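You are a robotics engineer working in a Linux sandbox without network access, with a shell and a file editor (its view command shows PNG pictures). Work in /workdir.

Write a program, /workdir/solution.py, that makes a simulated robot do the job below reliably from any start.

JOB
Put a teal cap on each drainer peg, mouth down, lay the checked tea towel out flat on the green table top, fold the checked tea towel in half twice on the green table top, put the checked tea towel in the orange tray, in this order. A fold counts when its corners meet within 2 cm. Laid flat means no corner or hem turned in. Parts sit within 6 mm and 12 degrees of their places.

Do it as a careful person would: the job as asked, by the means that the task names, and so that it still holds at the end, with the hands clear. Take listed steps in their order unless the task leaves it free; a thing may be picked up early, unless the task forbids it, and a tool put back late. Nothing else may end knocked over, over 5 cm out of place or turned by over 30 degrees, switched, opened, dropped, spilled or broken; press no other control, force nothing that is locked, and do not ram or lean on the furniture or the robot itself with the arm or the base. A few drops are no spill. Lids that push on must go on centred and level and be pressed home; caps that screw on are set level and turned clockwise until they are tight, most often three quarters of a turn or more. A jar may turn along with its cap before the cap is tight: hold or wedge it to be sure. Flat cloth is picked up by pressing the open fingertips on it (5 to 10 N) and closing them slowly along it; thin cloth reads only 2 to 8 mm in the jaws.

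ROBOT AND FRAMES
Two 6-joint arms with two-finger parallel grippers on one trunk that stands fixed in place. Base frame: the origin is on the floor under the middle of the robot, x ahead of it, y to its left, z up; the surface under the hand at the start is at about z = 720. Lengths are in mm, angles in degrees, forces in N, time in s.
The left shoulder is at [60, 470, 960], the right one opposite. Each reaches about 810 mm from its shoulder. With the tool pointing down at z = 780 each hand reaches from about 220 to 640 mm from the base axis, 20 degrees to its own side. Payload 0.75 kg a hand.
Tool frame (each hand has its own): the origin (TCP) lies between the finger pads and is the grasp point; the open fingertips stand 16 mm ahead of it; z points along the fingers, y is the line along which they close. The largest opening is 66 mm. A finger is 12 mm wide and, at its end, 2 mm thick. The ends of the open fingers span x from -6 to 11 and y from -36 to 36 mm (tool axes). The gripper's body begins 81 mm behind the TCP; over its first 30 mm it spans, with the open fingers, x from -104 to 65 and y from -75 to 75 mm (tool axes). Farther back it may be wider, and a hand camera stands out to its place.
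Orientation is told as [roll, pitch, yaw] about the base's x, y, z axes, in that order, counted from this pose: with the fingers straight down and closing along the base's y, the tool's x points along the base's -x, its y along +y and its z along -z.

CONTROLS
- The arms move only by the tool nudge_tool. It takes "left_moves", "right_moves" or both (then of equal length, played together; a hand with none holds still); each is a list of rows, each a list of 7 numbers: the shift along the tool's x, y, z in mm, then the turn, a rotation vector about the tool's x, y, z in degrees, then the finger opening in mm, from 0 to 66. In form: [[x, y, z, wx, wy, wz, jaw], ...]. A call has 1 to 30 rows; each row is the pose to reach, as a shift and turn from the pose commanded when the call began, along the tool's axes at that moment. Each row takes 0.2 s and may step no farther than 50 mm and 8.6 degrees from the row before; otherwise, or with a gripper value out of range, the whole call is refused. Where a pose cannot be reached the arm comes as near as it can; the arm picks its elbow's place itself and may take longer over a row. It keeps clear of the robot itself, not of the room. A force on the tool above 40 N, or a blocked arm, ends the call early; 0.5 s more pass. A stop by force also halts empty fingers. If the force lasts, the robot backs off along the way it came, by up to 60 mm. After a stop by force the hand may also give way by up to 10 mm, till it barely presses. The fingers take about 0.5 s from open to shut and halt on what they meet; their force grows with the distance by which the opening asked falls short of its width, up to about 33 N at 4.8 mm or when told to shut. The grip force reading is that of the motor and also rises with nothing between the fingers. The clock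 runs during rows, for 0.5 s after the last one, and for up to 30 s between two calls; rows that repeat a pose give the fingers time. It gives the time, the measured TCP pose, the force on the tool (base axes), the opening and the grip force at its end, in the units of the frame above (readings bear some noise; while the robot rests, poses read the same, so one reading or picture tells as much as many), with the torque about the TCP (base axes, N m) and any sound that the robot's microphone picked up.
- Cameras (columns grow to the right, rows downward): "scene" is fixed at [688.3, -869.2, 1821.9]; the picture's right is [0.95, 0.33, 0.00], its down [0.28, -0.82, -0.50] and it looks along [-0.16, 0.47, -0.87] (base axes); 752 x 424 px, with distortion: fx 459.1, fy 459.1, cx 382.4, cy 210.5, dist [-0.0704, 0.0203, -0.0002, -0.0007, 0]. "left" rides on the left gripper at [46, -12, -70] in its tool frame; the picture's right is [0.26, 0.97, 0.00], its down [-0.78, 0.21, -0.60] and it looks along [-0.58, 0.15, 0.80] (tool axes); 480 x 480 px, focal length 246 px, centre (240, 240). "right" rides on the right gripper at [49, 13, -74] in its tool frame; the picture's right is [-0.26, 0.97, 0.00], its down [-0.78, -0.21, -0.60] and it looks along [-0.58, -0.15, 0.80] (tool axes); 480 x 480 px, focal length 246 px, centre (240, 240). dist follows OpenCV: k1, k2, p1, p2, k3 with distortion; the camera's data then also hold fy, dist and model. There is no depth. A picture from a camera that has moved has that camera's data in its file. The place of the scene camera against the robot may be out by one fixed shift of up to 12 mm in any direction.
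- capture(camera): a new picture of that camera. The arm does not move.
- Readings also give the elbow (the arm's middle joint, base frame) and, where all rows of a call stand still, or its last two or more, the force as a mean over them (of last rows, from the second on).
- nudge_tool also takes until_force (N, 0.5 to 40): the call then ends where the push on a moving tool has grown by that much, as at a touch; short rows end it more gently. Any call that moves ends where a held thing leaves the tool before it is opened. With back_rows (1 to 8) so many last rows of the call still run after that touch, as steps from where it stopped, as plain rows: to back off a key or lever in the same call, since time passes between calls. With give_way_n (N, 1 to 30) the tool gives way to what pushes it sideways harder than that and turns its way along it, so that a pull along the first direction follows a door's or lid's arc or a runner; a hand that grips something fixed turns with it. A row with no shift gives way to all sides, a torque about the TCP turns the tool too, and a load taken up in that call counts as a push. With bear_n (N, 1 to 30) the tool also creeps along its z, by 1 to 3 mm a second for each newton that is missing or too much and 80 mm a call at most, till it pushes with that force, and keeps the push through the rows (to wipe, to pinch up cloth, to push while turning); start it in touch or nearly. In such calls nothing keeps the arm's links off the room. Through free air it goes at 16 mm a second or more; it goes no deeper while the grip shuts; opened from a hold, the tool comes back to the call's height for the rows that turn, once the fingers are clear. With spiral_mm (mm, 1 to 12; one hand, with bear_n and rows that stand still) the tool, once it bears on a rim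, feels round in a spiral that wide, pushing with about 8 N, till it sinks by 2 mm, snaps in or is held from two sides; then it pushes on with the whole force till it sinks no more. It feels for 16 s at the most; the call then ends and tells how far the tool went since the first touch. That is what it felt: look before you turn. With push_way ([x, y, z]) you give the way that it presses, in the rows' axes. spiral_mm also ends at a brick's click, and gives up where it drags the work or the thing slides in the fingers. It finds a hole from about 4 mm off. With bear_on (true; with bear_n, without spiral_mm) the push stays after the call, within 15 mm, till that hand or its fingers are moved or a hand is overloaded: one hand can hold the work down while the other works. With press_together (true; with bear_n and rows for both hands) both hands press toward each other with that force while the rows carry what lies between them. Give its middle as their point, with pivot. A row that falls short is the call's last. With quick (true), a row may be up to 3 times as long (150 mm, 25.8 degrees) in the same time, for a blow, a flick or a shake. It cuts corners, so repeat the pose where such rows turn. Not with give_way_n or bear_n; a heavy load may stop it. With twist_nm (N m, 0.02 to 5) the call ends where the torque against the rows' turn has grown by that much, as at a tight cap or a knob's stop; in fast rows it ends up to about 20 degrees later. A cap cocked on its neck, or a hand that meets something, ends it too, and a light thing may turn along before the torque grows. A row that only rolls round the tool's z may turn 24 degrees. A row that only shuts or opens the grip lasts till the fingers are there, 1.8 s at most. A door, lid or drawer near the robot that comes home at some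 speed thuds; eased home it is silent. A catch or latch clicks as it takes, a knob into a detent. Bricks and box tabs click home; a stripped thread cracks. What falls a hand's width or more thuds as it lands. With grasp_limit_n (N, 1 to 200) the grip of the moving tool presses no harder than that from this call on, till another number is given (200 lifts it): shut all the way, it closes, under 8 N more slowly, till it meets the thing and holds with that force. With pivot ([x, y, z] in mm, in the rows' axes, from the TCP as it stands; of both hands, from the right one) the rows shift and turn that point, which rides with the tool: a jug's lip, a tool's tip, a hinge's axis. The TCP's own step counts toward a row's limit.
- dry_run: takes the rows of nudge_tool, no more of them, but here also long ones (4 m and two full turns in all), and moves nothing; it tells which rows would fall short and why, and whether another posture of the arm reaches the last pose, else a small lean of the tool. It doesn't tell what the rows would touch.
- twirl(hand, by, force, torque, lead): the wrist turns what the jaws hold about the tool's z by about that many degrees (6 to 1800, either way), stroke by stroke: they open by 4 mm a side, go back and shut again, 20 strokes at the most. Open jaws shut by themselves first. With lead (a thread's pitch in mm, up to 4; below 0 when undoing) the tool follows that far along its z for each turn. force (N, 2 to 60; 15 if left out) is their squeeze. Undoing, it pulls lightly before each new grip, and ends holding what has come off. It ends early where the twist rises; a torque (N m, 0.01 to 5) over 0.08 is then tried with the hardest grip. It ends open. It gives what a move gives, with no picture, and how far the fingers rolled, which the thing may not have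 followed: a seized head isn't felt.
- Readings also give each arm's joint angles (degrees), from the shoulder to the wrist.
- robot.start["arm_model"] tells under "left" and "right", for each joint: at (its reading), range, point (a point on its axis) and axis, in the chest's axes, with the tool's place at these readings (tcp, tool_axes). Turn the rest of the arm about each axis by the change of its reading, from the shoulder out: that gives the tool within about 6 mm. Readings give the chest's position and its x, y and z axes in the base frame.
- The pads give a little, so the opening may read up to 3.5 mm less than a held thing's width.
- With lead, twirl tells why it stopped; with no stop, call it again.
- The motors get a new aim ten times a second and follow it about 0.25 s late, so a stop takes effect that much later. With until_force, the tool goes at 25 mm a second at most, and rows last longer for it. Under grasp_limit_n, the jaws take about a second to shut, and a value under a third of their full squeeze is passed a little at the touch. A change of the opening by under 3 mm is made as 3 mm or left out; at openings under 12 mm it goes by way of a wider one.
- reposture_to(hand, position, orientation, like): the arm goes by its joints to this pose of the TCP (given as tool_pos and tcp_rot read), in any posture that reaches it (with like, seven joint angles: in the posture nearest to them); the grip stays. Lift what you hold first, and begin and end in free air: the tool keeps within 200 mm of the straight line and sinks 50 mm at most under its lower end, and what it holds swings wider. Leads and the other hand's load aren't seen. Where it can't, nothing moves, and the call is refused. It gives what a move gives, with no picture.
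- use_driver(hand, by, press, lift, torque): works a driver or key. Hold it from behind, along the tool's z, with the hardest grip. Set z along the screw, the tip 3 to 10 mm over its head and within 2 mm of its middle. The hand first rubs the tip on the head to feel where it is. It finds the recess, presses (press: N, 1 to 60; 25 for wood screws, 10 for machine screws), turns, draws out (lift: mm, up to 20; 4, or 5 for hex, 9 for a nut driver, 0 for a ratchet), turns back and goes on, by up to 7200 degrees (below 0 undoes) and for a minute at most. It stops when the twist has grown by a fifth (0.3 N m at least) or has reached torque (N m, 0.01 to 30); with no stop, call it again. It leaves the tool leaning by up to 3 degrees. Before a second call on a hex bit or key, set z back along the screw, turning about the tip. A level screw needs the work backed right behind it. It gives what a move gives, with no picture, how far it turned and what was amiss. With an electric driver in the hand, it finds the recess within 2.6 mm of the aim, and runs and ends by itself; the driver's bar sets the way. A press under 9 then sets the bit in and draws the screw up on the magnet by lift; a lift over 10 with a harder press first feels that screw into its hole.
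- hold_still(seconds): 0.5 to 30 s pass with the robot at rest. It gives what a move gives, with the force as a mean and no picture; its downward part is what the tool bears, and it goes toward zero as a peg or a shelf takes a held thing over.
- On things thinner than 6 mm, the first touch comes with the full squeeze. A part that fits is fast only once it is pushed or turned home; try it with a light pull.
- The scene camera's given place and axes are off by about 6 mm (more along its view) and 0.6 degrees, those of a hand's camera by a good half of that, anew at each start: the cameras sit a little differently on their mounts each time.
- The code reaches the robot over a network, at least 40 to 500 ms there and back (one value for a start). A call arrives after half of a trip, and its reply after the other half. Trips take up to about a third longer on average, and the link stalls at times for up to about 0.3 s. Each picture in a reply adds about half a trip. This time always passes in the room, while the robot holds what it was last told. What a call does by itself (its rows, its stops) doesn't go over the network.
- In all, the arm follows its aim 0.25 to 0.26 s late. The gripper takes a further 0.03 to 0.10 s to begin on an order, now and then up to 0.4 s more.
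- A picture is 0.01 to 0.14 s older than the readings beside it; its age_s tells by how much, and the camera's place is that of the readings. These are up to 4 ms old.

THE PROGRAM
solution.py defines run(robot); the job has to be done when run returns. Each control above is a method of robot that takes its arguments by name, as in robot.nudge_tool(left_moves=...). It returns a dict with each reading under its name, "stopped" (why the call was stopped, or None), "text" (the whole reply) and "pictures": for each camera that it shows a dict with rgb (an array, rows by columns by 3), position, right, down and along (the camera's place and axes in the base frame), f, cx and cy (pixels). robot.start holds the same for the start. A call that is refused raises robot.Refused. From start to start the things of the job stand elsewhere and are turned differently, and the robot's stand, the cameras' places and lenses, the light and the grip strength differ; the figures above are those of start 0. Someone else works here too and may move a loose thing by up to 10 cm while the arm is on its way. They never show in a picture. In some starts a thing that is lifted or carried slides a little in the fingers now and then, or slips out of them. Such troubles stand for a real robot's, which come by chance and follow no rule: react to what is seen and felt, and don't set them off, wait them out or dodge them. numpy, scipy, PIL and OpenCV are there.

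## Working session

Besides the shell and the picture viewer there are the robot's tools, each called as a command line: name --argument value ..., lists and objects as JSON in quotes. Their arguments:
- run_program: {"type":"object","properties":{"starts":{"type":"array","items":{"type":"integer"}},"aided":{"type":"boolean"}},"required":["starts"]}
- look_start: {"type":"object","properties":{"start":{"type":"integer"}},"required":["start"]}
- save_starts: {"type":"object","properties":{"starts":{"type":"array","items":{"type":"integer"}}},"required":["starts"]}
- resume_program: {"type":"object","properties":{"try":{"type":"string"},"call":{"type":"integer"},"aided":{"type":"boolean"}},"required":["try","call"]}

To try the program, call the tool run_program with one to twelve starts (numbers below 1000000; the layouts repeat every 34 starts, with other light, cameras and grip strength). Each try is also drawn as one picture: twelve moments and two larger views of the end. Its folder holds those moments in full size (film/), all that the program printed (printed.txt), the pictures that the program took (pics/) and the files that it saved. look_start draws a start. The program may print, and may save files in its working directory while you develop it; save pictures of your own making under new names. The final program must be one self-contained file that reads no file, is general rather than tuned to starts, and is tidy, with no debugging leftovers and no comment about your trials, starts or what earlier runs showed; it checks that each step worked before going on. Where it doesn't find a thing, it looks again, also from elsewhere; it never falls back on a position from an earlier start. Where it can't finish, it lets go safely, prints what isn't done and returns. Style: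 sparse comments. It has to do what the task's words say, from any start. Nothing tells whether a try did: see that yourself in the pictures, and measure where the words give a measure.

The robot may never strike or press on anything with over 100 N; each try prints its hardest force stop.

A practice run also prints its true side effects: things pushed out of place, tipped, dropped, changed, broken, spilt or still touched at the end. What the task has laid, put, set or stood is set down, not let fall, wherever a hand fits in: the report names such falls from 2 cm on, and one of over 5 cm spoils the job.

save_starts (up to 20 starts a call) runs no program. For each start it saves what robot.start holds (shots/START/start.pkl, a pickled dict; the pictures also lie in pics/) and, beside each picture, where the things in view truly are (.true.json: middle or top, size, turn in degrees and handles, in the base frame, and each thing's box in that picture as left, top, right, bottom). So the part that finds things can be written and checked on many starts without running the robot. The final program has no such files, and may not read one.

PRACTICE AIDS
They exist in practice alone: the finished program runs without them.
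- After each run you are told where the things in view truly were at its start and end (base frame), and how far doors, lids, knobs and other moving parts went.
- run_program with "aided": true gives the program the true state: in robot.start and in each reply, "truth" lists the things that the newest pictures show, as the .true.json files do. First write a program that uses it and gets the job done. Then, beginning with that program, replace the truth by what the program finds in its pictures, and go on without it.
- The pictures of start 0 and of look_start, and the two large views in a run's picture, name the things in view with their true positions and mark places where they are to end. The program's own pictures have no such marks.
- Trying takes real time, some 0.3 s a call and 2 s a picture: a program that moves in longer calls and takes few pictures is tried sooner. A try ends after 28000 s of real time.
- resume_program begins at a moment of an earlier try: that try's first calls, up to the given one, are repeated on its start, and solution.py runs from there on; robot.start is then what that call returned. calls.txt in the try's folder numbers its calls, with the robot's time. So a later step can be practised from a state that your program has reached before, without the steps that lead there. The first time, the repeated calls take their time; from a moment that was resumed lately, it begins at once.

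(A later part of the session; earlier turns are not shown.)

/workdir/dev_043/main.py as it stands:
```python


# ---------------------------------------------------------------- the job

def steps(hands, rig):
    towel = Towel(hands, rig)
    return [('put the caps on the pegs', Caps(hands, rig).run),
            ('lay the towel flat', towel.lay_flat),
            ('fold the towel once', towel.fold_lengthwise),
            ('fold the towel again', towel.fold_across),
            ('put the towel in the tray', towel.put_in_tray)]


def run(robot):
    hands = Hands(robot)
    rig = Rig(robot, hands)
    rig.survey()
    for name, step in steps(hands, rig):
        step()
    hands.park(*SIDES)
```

```bash
cd /workdir; ls; cat final.sh b.sh show2.sh; wc -l dev/*.py
```

```text
__pycache__
b.sh
build.sh
dev
dev_043
final.sh
last.sh
pics
runs
shots
show.sh
show2.sh
solution.py
start0
v
#!/bin/bash
cd /workdir/dev; cat core.py caps.py cloth.py fold.py main.py | grep -v '^ *peek(' > ../solution.py; python3 -m py_compile ../solution.py; python3 -m pyflakes ../solution.py; wc -l ../solution.py; date
#!/bin/bash
cd /workdir; ./build.sh core.py caps.py cloth.py fold.py main.py dbg.py dbg2.py "$@" && python3 -m pyflakes solution.py 2>/dev/null | grep -v "redefinition\|imported but" | head
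#!/bin/bash
# show2.sh RUN pattern : one line a start with the matching log lines
cd /workdir; for d in $(ls -d runs/$1_start* | sort -V); do echo -n "${d##*start}: "; grep -h -- "$2" $d/log.txt | sed "s/\.0\b//g; s/, /,/g; s/  */ /g; s/'//g; s/open [0-9.]* //" | cut -c1-${3:-170} | tr '\n' '|'; echo; done
    33 dev/base0.py
    15 dev/br.py
    49 dev/calib2.py
    63 dev/calib_study.py
    23 dev/capdbg.py
   245 dev/caps.py
    14 dev/chg.py
   316 dev/cloth.py
   270 dev/cloth_v1.py
    17 dev/clothdbg.py
    27 dev/col.py
   756 dev/core.py
    12 dev/creep.py
     5 dev/crop.py
    82 dev/dbg.py
    46 dev/dbg2.py
    33 dev/e1.py
    38 dev/e10.py
    38 dev/e11.py
    47 dev/e12.py
    46 dev/e13.py
    25 dev/e14.py
    25 dev/e15.py
    16 dev/e2.py
    29 dev/e3.py
    26 dev/e4.py
    52 dev/e5.py
    58 dev/e6.py
    59 dev/e7.py
    35 dev/e8.py
    83 dev/e9.py
    30 dev/fake.py
    76 dev/fake2.py
    51 dev/fem.py
  1555 dev/final_044.py
    17 dev/fing.py
    55 dev/fing2.py
    21 dev/flap.py
    14 dev/flap2.py
    29 dev/flap3.py
    14 dev/flap4.py
   217 dev/fold.py
   180 dev/fold_v1.py
    14 dev/foot.py
    30 dev/fric.py
    17 dev/fric2.py
    12 dev/hems.py
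    15 dev/hunt.py
    30 dev/hunt2.py
    15 dev/ik.py
    21 dev/ik2.py
   155 dev/lab2.py
    19 dev/land.py
    13 dev/layouts.py
    31 dev/ld.py
    17 dev/lookouts.py
    40 dev/main.py
    13 dev/mont.py
     9 dev/moved.py
    16 dev/nearc.py
    26 dev/pegdbg.py
    19 dev/pics.py
    22 dev/prev.py
    13 dev/prof.py
    13 dev/putdbg.py
     9 dev/rel.py
    14 dev/slack.py
    27 dev/snap1.py
     9 dev/strip.py
    19 dev/sw.py
    18 dev/sw2.py
    11 dev/tr.py
    33 dev/traces.py
   214 dev/x10.py
    46 dev/x11.py
    71 dev/x2.py
   108 dev/x3.py
   119 dev/x4.py
   137 dev/x5.py
   176 dev/x6.py
   188 dev/x7.py
   206 dev/x8.py
   208 dev/x9.py
  7015 total
```

```bash
cd /workdir; cat dev/fold.py
```

```text
    def close_up(self, sides, z):
        return Cloth([self.rig.look(side) for side in sides], self.rig, z, 0)

    def lay_out_strip(self):
        """Turns the strip so that both hands can point at its near end from the sides; gives its corners."""
        goal = np.array([527., 22., -18.])
        for _ in range(6):
            cloth = self.inspect()
            place = cloth.fit(STRIP)
            place[2] = wrap(place[2] + 60, 180) - 60
            if (np.abs(place - goal) < [20, 25, 7]).all():
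                return self.outline(STRIP, cloth)[1]
            if abs(place[2]) > 45:
                self.swivel(cloth, np.r_[place[:2], place[2] % 180], goal + [-5, 0, 180], (130, -40), .3)
            else:
                self.swivel(cloth, place, goal, (130, 40))
        raise Trouble('the folded towel does not slide into place')

    def lead(self, legs):
        """Runs both hands through legs of poses, taking out after each leg what the left one has strayed."""
        stray = np.zeros(3)
        for left, right in legs:
            self.hands.drag({'left': [shifted(T, -stray) for T in left], 'right': right}, dict.fromkeys(SIDES, 0))
            stray += .6 * (self.hands['left'].tip()[:3, 3] - left[-1][:3, 3])
            peek('lead', self.left, left[-1])

    def trace_hem(self, bend, corner, spot, u):
        """The right hand raises the crease; the left one's lower finger enters under the end and runs along it to the spot."""
        left, right, n = self.left, self.right, across(u)
        crease = right.arm.tip()[:2, 3]

        def tent(t):
            return right.at(crease + t * (12 * n + 8 * u), 17 + 36 * t, right.way(crease, n, 12 + 6 * t), 36 - 21 * t)

        def on_end(c, a):
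            return bend + c * unit(corner - bend) + a * u

        def stance(p, askew):
            way = heading(bearing(-n) + askew * wrap(bearing(left.way(p, u)) - bearing(-n)))
            return way, 37, 20 * askew, 66

        c, d = 48, 22
        outside = on_end(c + 12, -22)
        self.hands.follow({'right': [tent(0), tent(1)]}, 10)
        self.hands.move('left', left.at(outside + 30 * n, 90, left.way(outside, u, 25), 50, 0, 66), jaw=66)
        left.feel_table(outside, *stance(outside, 1))
        self.hands.move('left', left.at(outside, 8, *stance(outside, 1)), 4)
        peek('raised', left)
        stops = np.array([[*outside, 8, 1, 1], [*on_end(c + 6, -8), 2.5, 1, 1], [*on_end(c, 13), 2.5, 1, 1],
                          [*on_end(c + 30, d), 3, 1, 1], [*on_end(norm(corner - bend) - 45, d + 3), 4, .6, 1],
                          [*spot - 8 * n, 4, 0, .4], [*spot, 3, 0, 0]])
        legs = [np.linspace(a, b, 6 + 3 * (b[4] < 1))[1:] for a, b in zip(stops, stops[1:])]
        self.lead([([left.at(s[:2], s[2], *stance(s[:2], s[4])) for s in leg], [tent(s[3]) for s in leg]) for leg in legs])
        return left.clamp(spot, 3, 9, -n, 37)

    def carry(self, holds, u, stops, step):
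        """Moves both hands, pointing at each other, through stops: (along, height, slope, flip)."""
        self.hands.follow({hand.side: [hand.at(p + a * u, h, hand.way(p + a * u, hand.sign * across(u), 18), slope,
                                               min(flip, 174 - 4 * hand.sign)) for a, h, slope, flip in stops]
                           for hand, p in zip((self.left, self.right), holds)}, step)

    def release(self, holds, u):
        """One hand after the other lowers its hold, opens a little and draws its fingers out sideways."""
        for hand, spot, height in ((self.right, holds[1], 21), (self.left, holds[0], 13)):
            way = hand.sign * across(u)
            stance = hand.way(spot, way, 18), 41 - 3 * hand.sign, (174 - 4 * hand.sign) * (hand.arm.tip()[:2, 0] @ u > 0)
            self.hands.move(hand.side, hand.at(spot, height, *stance), 8, settle=1.2 if hand is self.left else 0)
            peek('down', hand)
            self.hands.set_jaws({hand.side: 14}, 3)
            peek('open', hand)
            self.hands.follow({hand.side: [hand.at(spot - out * way, height + up, *stance) for out, up in ((28, 2), (52, 55))]}, 10)
        peek('laid', self.left)

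    def withdraw(self, centre, stances):
        self.hands.follow({hand.side: [hand.at(centre - [40, 170 * hand.sign], 180, heading(90 * hand.sign), slope, flip)
                                       for slope, flip in stances] for hand in (self.left, self.right)})

    def take_end(self):
        """Takes the strip's near end by its crease and by its open corners; gives the holds, these two spots and the strip's way."""
        for _ in range(4):
            corners = self.lay_out_strip()
            u = unit(corners[1] - corners[0] + corners[2] - corners[3])
            n = across(u)
            self.hands.follow({hand.side: [hand.at(p + 55 * (u - hand.sign * n), 130, heading(90 * hand.sign), 65)]
                               for hand, p in ((self.left, corners[3]), (self.right, corners[0]))}, jaws=dict.fromkeys(SIDES, 66))
            hems, tube = self.close_up(['left'], 724), self.close_up(['right'], 727)
            corner, bend = hems.corner_near(corners[3], n - u, 25), tube.corner_near(corners[0], -n - u, 25)
            peek('found', self, corner, bend, u)
            if corner is None or bend is None:
                continue
            crease = tube.edge(bend + 30 * u + 40 * n, -n)
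            if not self.right.scoop(crease, self.right.way(crease, n, 12), 10, 13, 34, 44):
                self.hands.set_jaws({'right': 30}, 2)
                self.hands.move('right', self.right.at(crease - 40 * n, 80, heading(90), 60), 15)
                continue
            peek('crease', self.right)
            gripped = self.trace_hem(bend, corner, hems.edge(corner + 34 * u - 40 * n, n) - 23 * n, u)
            peek('clamped', self.left)
            holds = np.array([self.hands[s].tip()[:2, 3] for s in SIDES]) + [0 * n, 6 * n]
            self.carry(holds, u, [(0, 48, 38, 0)], 12)
            flap = self.flap() if gripped else None
            if flap is not None:
                return holds, corner, bend, u, flap
            self.release(holds, u)
        raise Trouble('the end of the folded towel cannot be taken')

    def flap(self):
        """How far the corner stands out beside the left fingers; None if a layer has stayed on the table."""
        view, tip = self.rig.look('left'), self.left.arm.tip()
        eye = apply(np.linalg.inv(tip), view.T[:3, 3])
        rays = view.rays(pixels(morph(view.pale & ~view.hidden, cv2.MORPH_OPEN, 1))) @ tip[:3, :3]
        points = (eye + rays * (-22 - eye[2]) / rays[:, 2:])[:, :2]
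        points = points[(np.abs(points - [28, 4]) < 22).all(1)]
        peek('lifted', self.left, view, points[points[:, 1] > points[:, 1].max() - .5, 0].mean() if len(points) and points[:, 1].max() < 19 else None)
        if not len(points) or points[:, 1].max() > 19:
            return None
        return points[points[:, 1] > points[:, 1].max() - .5, 0].mean()

    def fold_across(self):
        """Carries the near end up, which draws the far end in, then over and down onto the far end."""
        holds, corner, bend, u, flap = self.take_end()
        n = across(u)
        back = (270 - holds[:, 0].min()) / u[0]
        self.carry(holds, u, [(max(back, 0) + 8, 130, 22, 45), (back, 285, 15, 85)], 20)
        self.check_hold(SIDES)
        self.carry(holds, u, [(back + 9, 202, 15, 100), (back + 97, 170, 25, 120), (back + 146, 122, 30, 138)], 20)
        far = corner + (back + 272) * u + 19 * n
        seen = self.close_up(SIDES, 724)
        found = seen.corner_near(far, u + n, 35)
        end = None if found is None else seen.corner_near(found - 152 * n - 3 * u, u - n, 20)
        peek('high', self, far, found, end)
        far = far if found is None else found
        a, b = unit(bend - corner), unit(-152 * n - 3 * u if end is None else end - far)
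        mirror = np.outer(b, a) - np.outer(across(b), across(a))
        u = -mirror @ u
        n = across(u)
        holds = far - (18 + flap / 2) * u - 31 * n + [0 * u, mirror @ (holds[1] - holds[0]) + 3 * n]
        self.carry(holds, u, [(-16, 70, 37, 178), (-5, 34, 42, 178)], 12)
        found = self.close_up(['left'], 722.5).corner_near(far, u + n, 25)
        peek('low', self, far, found, u)
        holds = holds + (0 if found is None else found - far)
        self.carry(holds, u, [(-2, 21, 42, 178)], 8)
        self.release(holds, u)
        self.withdraw(holds.mean(0), ((40, 150), (60, 100), (70, 50), (70, 0)))
        self.middle = holds.mean(0) - 60 * u

    def fold_again(self):
        if self.folds() == 1:
            self.fold_across()
        if self.folds() != 2:
            raise Trouble('the second fold has not come out')

    def take_packet(self):
        """Turns the folded towel's crease toward the tray and takes it there with the right hand."""
        goal = np.array([518., 65., 75.])
        for _ in range(6):
            cloth = self.inspect()
            place = cloth.fit(PACKET)
            place[2] = wrap(place[2] - 45, 180) + 45
            if (np.abs(place - goal) > [30, 30, 13]).any():
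                self.swivel(cloth, place, goal, (75, 40))
                continue
            v = heading(place[2])
            spot = place[:2] - PACKET[0] / 2 * v
            self.hands.park('left')
            self.hands.move('right', self.right.at(spot - 50 * v + 20 * across(v), 110, v, 60), jaw=66)
            crease = self.close_up(['right'], 732).edge(spot + 40 * v, -v)
            peek('packet', self, crease - spot, v)
            if norm(crease - spot) < 20 and self.right.scoop(crease, v, 21, 19, 28, 56):
                return v
            self.hands.set_jaws({'right': 30}, 2)
            self.hands.move('right', self.right.at(spot - 50 * v, 110, v, 60), 15)
        raise Trouble('the folded towel cannot be taken')

    def draw_into_tray(self):
        """Draws the folded towel by its crease over the rim and along the tray."""
        v, right = self.take_packet(), self.right
        peek('taken', right)
        scene = [self.rig.look('scene')]
        if not self.rig.tray_in_place(scene) and not self.rig.locate_tray(scene):
            raise Trouble('the tray is not in sight')
        start, centre, y = right.arm.tip()[:2, 3], self.rig.tray[:2], heading(self.rig.tray[2] % 180)
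        aside = (centre - start - 200 * v) @ across(y) * across(y)
        self.hands.move('right', right.at(start - 12 * v, 48, v, 40), 15)
        self.check_hold(['right'])
        self.hands.follow({'right': [right.at(centre + a * y + k * aside, V['h'], y, slope)
                                     for a, k, slope in ((170, 1 / 4, 50), (60, 1 / 8, 52))]}, 15)
        peek('rim', right)
        self.hands.follow({'right': [right.at(centre + a * y, h, y, slope)
                                     for a, h, slope in ((-30, min(80, V['h'] - 5), 52), (-80, 40, 55), (-112, 20, 58))]}, 12)
        peek('in', right)
        jaws = [8, 16, 24, 30]
        self.hands.drag({'right': [right.at(centre - 112 * y, 20, y, 58, 0, w) for w in jaws]}, {'right': 0}, {'right': jaws})
        self.hands.follow({'right': [right.at(centre - a * y, h, y, slope, 0, 30)
                                     for a, h, slope in ((131, 32, 62), (145, 65, 62), (150, 130, 70))]}, 10)

    def in_tray(self):
        """Looks down on the tray; gives the share of the folded towel that lies in it, and whether none hangs out."""
        views = []
        for offset, z in (([-120, 0], 930), ([-140, 90], 1000), ([-140, -90], 1000)):
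            self.hands.move('right', self.right.arm.eased(pose([*self.rig.tray[:2] + offset, z], 0, -5)), 40, 66)
            views += [self.rig.look('right'), self.rig.look('scene')]
            if self.rig.tray_in_place(views) or self.rig.locate_tray(views):
                cloth = Cloth(views, self.rig, 735.)
                inside = depth_inside(cloth.points, rectangle(self.rig.tray, TRAY_SIZE)) > -15
                return inside.sum() * cloth.plan.step ** 2 / PACKET.prod(), inside.all()
        raise Trouble('the tray is not in sight')

    def put_away(self):
        share, whole = self.in_tray()
        if share < .02:
            self.draw_into_tray()
            share, whole = self.in_tray()
            peek('end', self.right, share, whole)
        if share < .6 or not whole:
            raise Trouble('the towel does not lie in the tray')
```

```bash
cd /workdir; cat dev/cloth.py dev/main.py
```

```text
# ---------------------------------------------------------------- towel

TOWEL = np.array([463., 316.])
STRIP, PACKET = TOWEL * [1, .5], TOWEL / 2
CLOTH_Z = 722.
NEAREST = 278.


class Cloth:
    """The towel's footprint on the table."""

    def __init__(self, views, rig, z=CLOTH_Z, checked=.03):
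        self.plan = plan = Plan(rig.outline(), 10, 1.5)
        verdicts = plan.vote(views, lambda v: np.where(v.pale, 1., -1. * (v.green | v.wood | v.orange)), z)
        checks = plan.vote(views, lambda v: v.blue * 2. - 1, z) > 0
        self.known = (verdicts != 0) & (depth_inside(plan.points, rig.outline()) > 0)
        self.known &= depth_inside(plan.points, rectangle(rig.board, BOARD_SIZE)) < -4
        pale = morph(self.known & (verdicts > 0), cv2.MORPH_OPEN, 1)
        patches = [blob for blob in blobs(pale, 200) if checks[blob].mean() >= checked]
        self.mask = np.zeros_like(pale)
        if patches:
            gaps = distance_transform_edt(~patches[0]) * plan.step
            self.mask = binary_fill_holes(np.any([blob for blob in patches if gaps[blob].min() < 90], 0))
        self.bare = self.known & (verdicts < 0) & ~self.mask
        self.points = plan.points[self.mask]
        self.area = len(self.points) * plan.step ** 2

    def fit(self, size):
        return self.plan.fit(self.mask * 1. - self.bare, size)

    def fills(self, size):
        depth = depth_inside(self.plan.points, rectangle(self.fit(size), size))
        astray = (self.mask & (depth < -22)) | (self.bare & (depth > 22))
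        return astray.sum() * self.plan.step ** 2 < 100 and self.area > .6 * size.prod()

    def change(self, earlier):
        lost = self.bare & morph(earlier.mask, cv2.MORPH_ERODE, 5)
        return lost.sum() * self.plan.step ** 2

    def corners(self, angle):
        """The outermost points along the diagonals, in the order of rectangle(); NaN where one is not in plain view."""
        found = []
        for diagonal in rectangle(np.array([0, 0, angle]), (2, 2)):
            reach = self.points @ unit(diagonal)
            corner = self.points[reach > reach.max() - 1.5].mean(0)
            around = norm(self.plan.points - corner) < 9
            found.append(corner if self.known[around].mean() > .85 else [np.nan] * 2)
        return np.array(found)

    def corner_near(self, guess, diagonal, within):
        """The outermost point along the diagonal, if it is in plain view and that near the guess."""
        points = self.points[norm(self.points - guess) < 70]
        if len(points):
            reach = points @ unit(diagonal)
            corner = points[reach > reach.max() - 1.5].mean(0)
            if norm(corner - guess) < within and self.known[norm(self.plan.points - corner) < 5].mean() > .9:
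                return corner
        return None

    def edge(self, start, way):
        line = start + np.arange(0, 80, .5)[:, None] * way
        return line[np.argmax(self.plan.at(self.mask * 1., line) < .5)]


class Spatula:
    """A hand held aslant, one finger above the other, so that the lower one can get under cloth."""

    def __init__(self, hands, side):
        self.hands, self.side, self.arm = hands, side, hands[side]
        self.sign = 1 if side == 'right' else -1
        self.floor = TABLE_Z

    def way(self, spot, wish, margin=10):
        """The direction nearest to the wish in which the wrist lets the fingers point."""
        outward = bearing(spot - self.arm.shoulder[:2])
        return heading(self.sign * max(self.sign * bearing(wish), self.sign * outward + margin))

    def at(self, spot, height, way, slope, flip=0., opening=0.):
        """The pose with the lower fingertip at that height; flip rolls the camera from the near side over the top."""
        for slope in np.arange(slope, 90, .5):
            T = pose(UP, bearing(way) - 90 * self.sign, 0, self.sign * (90 - slope))
            T = T @ nudged([0, 0, 0, 0, 0, self.sign * flip])
            T[:3, 3] = at_height(spot, self.floor + height) + (opening / 2 * np.sign(T[2, 1]) + 3 * T[2, 1]) * T[:3, 1]
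            if apply(T, BODY)[:, 2].min() > self.floor + 8:
                break
        return self.arm.eased(T, UP)

    def feel_table(self, spot, *stance):
        self.hands.follow({self.side: [self.at(spot, h, *stance) for h in (30, 9)]}, 15, settle=2)
        self.hands.press({self.side: self.at(spot, -2, *stance)}, 2)
        self.floor += self.arm.tip()[2, 3] - self.at(spot, 0, *stance)[2, 3]

    def clamp(self, spot, low, high, way, slope):
        """Brings the upper finger down on the lower one, which rises from low to high meanwhile."""
        jaws = np.linspace(self.arm.jaw, 0, 7)[1:]
        path = [self.at(spot, h, way, slope, 0, w) for h, w in zip(np.linspace(low, high, 7)[1:], jaws)]
        self.hands.drag({self.side: path}, {self.side: 0}, {self.side: jaws})
        self.hands.set_jaws({self.side: 0}, free=False, grasp_limit_n=200)
        self.arm.jaw = 0
        return self.arm.width > 1

    def scoop(self, spot, way, depth, height, slope, opening):
        """Skims the table to get under a crease, raises it till the layers hang along the fingers, and shuts."""
        self.hands.move(self.side, self.at(spot - 40 * way, 60, way, 45, 0, opening), jaw=opening)
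        self.feel_table(spot - 11 * way, way, 36, 0, opening)
        skim = [(d, 2.5 * (max(d, 0) / depth) ** 2 - .5, 36) for d in np.linspace(-8, depth, 8)]
        rise = np.linspace(skim[-1], (depth + height / 4, height, slope), 5)[1:]
        for part in (skim, rise):
            path = [self.at(spot + d * way, h, way, s, 0, opening) for d, h, s in part]
            self.hands.drag({self.side: path}, {self.side: 0})
            peek('scoop', self, path[-1])
        return self.clamp(spot + rise[-1, 0] * way, height, height + 2, way, slope)


class Towel:
    def __init__(self, hands, rig):
        self.hands, self.rig = hands, rig
        self.middle = None
        self.left, self.right = (Spatula(hands, side) for side in SIDES)

    def free_y(self):
        """The middle of the room that the spread towel needs beside the draining board."""
        return rectangle(self.rig.board, BOARD_SIZE)[:, 1].max() + 325

    def glance(self):
        return Cloth([self.rig.look(name) for name in ('scene', *SIDES)], self.rig)

    def inspect(self, enough=lambda cloth: True):
        """Looks at the towel with both hands, from more places until the footprint is good enough."""
        views = []
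        if self.middle is None:
            cloth = Cloth([self.rig.look('scene')], self.rig)
            self.middle = cloth.points.mean(0) if cloth.area else self.rig.table[:2] + [-100, 350]
        for back, apart, z, yaw in ((60, 140, 900, 0), (0, 210, 930, 40), (110, 170, 1000, -30)):
            x, y = np.clip(self.middle[0] - back, 320, 480), np.clip(self.middle[1], -40, 400)
            spots = {'left': [x, y + apart, z], 'right': [x, min(y - apart, -60), z]}
            self.hands.follow({s: [self.hands[s].eased(pose(spots[s], yaw * k, -10))] for s, k in zip(SIDES, (-1, 1))},
                              40, {s: 66 for s in SIDES})
            views += [self.rig.look(name) for name in ('scene', *SIDES)]
            cloth = Cloth(views, self.rig)
            if cloth.area > 5000:
                self.middle = cloth.points.mean(0)
                if enough(cloth):
                    return cloth
        if cloth.area < 5000:
            raise Trouble('the towel is not in sight')
        return cloth

    def folds(self):
        """How often the towel is folded, going by its footprint; None if that has no such shape."""
        def count(cloth):
            return next((i for i, size in enumerate((TOWEL, STRIP, PACKET)) if cloth.fills(size)), None)

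        return count(self.inspect(lambda cloth: count(cloth) is not None))

    def approach(self, cloth, goals, opening):
        """Brings the hands just over their goals; backs off if the towel no longer lies as it did."""
        self.hands.follow({s: [shifted(T, 80 * UP), shifted(T, 28 * UP)] for s, T in goals.items()},
                          jaws={s: opening for s in goals})
        if self.glance().change(cloth) < 1200:
            self.hands.follow({s: [shifted(T, 10 * UP)] for s, T in goals.items()}, 8, settle=1.5 if opening else 4)
            return True
        self.hands.rise(goals, 70)
        return False

    def glide(self, cloth, paths):
        """Slides the towel under the closed fingertips."""
        starts = {s: path[0] for s, path in paths.items()}
        if self.approach(cloth, starts, 0):
            self.hands.press(starts, 4)
            self.hands.drag(paths, dict.fromkeys(paths, 4))
            self.hands.rise(paths, 70)

    def swivel(self, cloth, place, goal, spot, early=0.):
        """Turns and shifts the towel to the goal with two fingertips that draw it taut between them."""
        t = np.linspace(0, 1, 30)[:, None]
        angles = place[2] + t[:, 0] * (goal[2] - place[2])
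        u, centres = heading(angles).T, place[:2] + t * (1 + early * (1 - t)) * (goal[:2] - place[:2])
        paths = {}
        for side, k in zip(SIDES, (1, -1)):
            spots = itertools.product(np.arange(spot[0], 20, -5), spot[1] * np.array([1, 1.12, 1.25, .8]))
            tracks = [centres + k * (1 + .02 * t) * (a * u + b * across(u))
                      for a, b in sorted(spots, key=lambda other: norm(np.subtract(other, spot)))]
            tracks = [p for p in tracks if p[:, 0].min() > NEAREST and norm(p - self.hands[side].shoulder[:2]).max() < 692]
            if not tracks:
                raise Trouble('the towel is out of reach')
            paths[side] = [self.hands[side].eased(pose(at_height(p, CLOTH_Z), angle - angles.mean()))
                           for p, angle in zip(tracks[0], angles)]
        self.glide(cloth, paths)
        self.middle = goal[:2]

    def smooth(self, cloth, corners, i, slack):
        """Draws the side from corner i to the next one out to its length."""
        way = unit(corners[(i + 1) % 4] - corners[i])
        ends = [(corners[i], -way), (corners[(i + 1) % 4], way)]
        if i % 2:
            jobs = dict(zip(SIDES, sorted(ends, key=lambda end: -end[0][1])))
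        else:
            jobs = {'left' if i else 'right': max(ends, key=lambda end: end[0][0])}
        paths = {}
        for side, (corner, outward) in jobs.items():
            spots = corner + 25 * across(way) + np.linspace(-30, slack / len(jobs) - 24, 8)[:, None] * outward
            paths[side] = [self.hands[side].eased(pose(at_height(p, CLOTH_Z))) for p in spots]
        self.glide(cloth, paths)

    def lay_flat(self):
        goal = np.array([450., self.free_y(), 90])
        for _ in range(8):
            cloth = self.inspect()
            place = cloth.fit(TOWEL)
            place[2] = wrap(place[2] - 50, 180) + 50
            if place[2] < 15 and (place[:2] - 135 * heading(place[2]) - 100 * heading(place[2] + 90))[0] < NEAREST:
                self.swivel(cloth, place, goal + [15, 25, place[2] - 50], (170, 115), .5)
                continue
            if abs(place[2] - 90) > 15 or norm(place[:2] - goal[:2]) > 40 or rectangle(place, TOWEL)[2, 0] < NEAREST:
                self.swivel(cloth, place, goal, (170, 100 if place[2] < 90 else -100), .8)
                continue
            cloth, corners = self.outline(TOWEL, cloth)
            slack = np.tile(TOWEL[::-1], 2) - norm(np.roll(corners, -1, 0) - corners)
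            if slack.max() < 20:
                return
            self.smooth(cloth, corners, slack.argmax(), slack.max())
        raise Trouble('the towel does not come to lie flat')

    def grip(self, side, spot, yaw, lean=0., z=CLOTH_Z):
        T = pose(at_height(spot, z), yaw, lean)
        return self.hands[side].eased(T, T[:3, 1])

    def pinch(self, grips, force):
        for _ in range(3):
            self.hands.press(grips, force)
            rows = int(max(self.hands[s].width for s in grips) / 5) + 1
            if not self.hands.set_jaws({s: 0 for s in grips}, rows, free=False, grasp_limit_n=200)['stopped']:
                break
            for side in grips:
                self.hands[side].jaw = min(self.hands[side].width, 66)
        for side in grips:
            self.hands[side].jaw = 0
        return self.holding(grips)

    def holding(self, sides):
        return all(self.hands[s].width > 1 for s in sides)

    def check_hold(self, sides):
        if not self.holding(sides):
            raise Trouble('the towel has slipped out of the fingers')

    def unpinch(self, grips, opening):
        """Spreads the gathered cloth again and lifts the hands off it."""
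        self.hands.press(grips, 4)
        self.hands.set_jaws({s: opening for s in grips}, 8, free=False)
        self.hands.rise(grips, 70)

    def lift(self, grips, height):
        self.hands.follow({s: [self.hands[s].eased(shifted(T, h * UP)) for h in np.linspace(40, height, 4)]
                           for s, T in grips.items()}, 15)

    def drape(self, holds, end, way, slope, opening, floor=TABLE_Z):
        """Lowers the hanging cloth while moving along the way, so that it trails and lies down with its fold at the end."""
        def at(side, back, height, tilt):
            offset, yaw, lean = holds[side]
            R = turn(at_height(across(way), 0) * tilt) @ pose([0, 0, 0], yaw, lean)[:3, :3]
            return self.hands[side].eased(frame(at_height(end + offset - back * way, floor + height), R))

        tilt = slope[-1][2]
        self.hands.follow({s: [at(s, *slope[0])] for s in holds}, 20)
        self.hands.follow({s: [at(s, *spot) for spot in slope[1:]] for s in holds}, 15)
        jaws = [*np.linspace(0, opening, 9)[1:], opening]
        paths = {s: [at(s, -w / 2, 14 + w / 2 * np.sin(np.radians(tilt)), tilt) for w in jaws] for s in holds}
        self.hands.send({s: self.hands[s].aims(self.hands[s].joint_path(p)) for s, p in paths.items()},
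                        {s: jaws for s in holds})
        self.hands.follow({s: [at(s, -opening / 2 - 10, 80, tilt / 2)] for s in holds}, 15)
        self.middle = end - way * slope[0][0] * .4

    def outline(self, size, cloth=None):
        """The footprint and its corners: near right, far right, far left, near left."""
        def plain(cloth):
            return np.isfinite(cloth.corners(wrap(cloth.fit(size)[2], 90))).all()

        if cloth is None or not plain(cloth):
            cloth = self.inspect(plain)
        place = cloth.fit(size)
        angle = wrap(place[2], 90)
        fitted = rectangle([*place[:2], angle], size if abs(place[2]) < 45 else size[::-1])
        corners = cloth.corners(angle)
        return cloth, np.where(np.isfinite(corners), corners, fitted)

    def fold_lengthwise(self):
        """Pinches both ends of the long middle line, lifts, and lays the two hanging halves down together."""
        for _ in range(4):
            cloth, corners = self.outline(TOWEL)
            v = unit((corners[2:] - corners[:2]).mean(0))
            centre = corners.mean(0)
            half = (corners[2:] - corners[:2]).mean(0) @ v / 2 - 22
            grips = {s: self.grip(s, centre + k * half * v, bearing(v) - 90 - 90 * k) for s, k in zip(SIDES, (1, -1))}
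            if not self.approach(cloth, grips, 44):
                continue
            if not self.pinch(grips, 7):
                self.unpinch(grips, 44)
                continue
            self.lift(grips, 190)
            self.check_hold(grips)
            holds = {s: (np.array([0, k * (half + 3)]), -90 * k, 0) for s, k in zip(SIDES, (1, -1))}
            self.drape(holds, np.array([328., self.free_y()]), heading(180),
                       [(275, 185, 0), (260, 162, 0), (150, 115, 5), (85, 80, 15), (20, 35, 25), (0, 14, 25)], 44)
            return
        raise Trouble('the towel cannot be pinched')

    def fold_once(self):
        if self.folds() != 1:
            self.lay_flat()
            self.fold_lengthwise()
            if self.folds() != 1:
                raise Trouble('the first fold has not come out')


# ---------------------------------------------------------------- the job

def steps(hands, rig):
    caps, towel = Caps(hands, rig), Towel(hands, rig)
    return [('find the table, the drainer and the tray', rig.survey),
            ('put a cap on each peg', caps.run),
            ('lay the towel flat', towel.lay_flat),
            ('fold the towel in half', towel.fold_once),
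            ('fold it in half again', towel.fold_again),
            ('put it in the tray', towel.put_away),
            ('see that the caps are still on', caps.run),
            ('bring the hands clear', lambda: hands.park(*SIDES))]


def attempt(action):
    """Gives what kept the action from its end, or None."""
    try:
        action()
    except Exception as trouble:
        peek('trouble', trouble)
        return trouble
    return None


def run(robot):
    hands = Hands(robot)
    todo = steps(hands, Rig(robot, hands))
    for i, (_, step) in enumerate(todo):
        for _ in range(3):
            trouble = attempt(step)
            if trouble is None:
                break
            for action in (hands.set_down, hands.back_out, hands.unwind):
                attempt(action)
        else:
            print('Not done: %s (%s).' % ('; '.join(name for name, _ in todo[i:]), trouble))
            return
    print('The job is done.')
```

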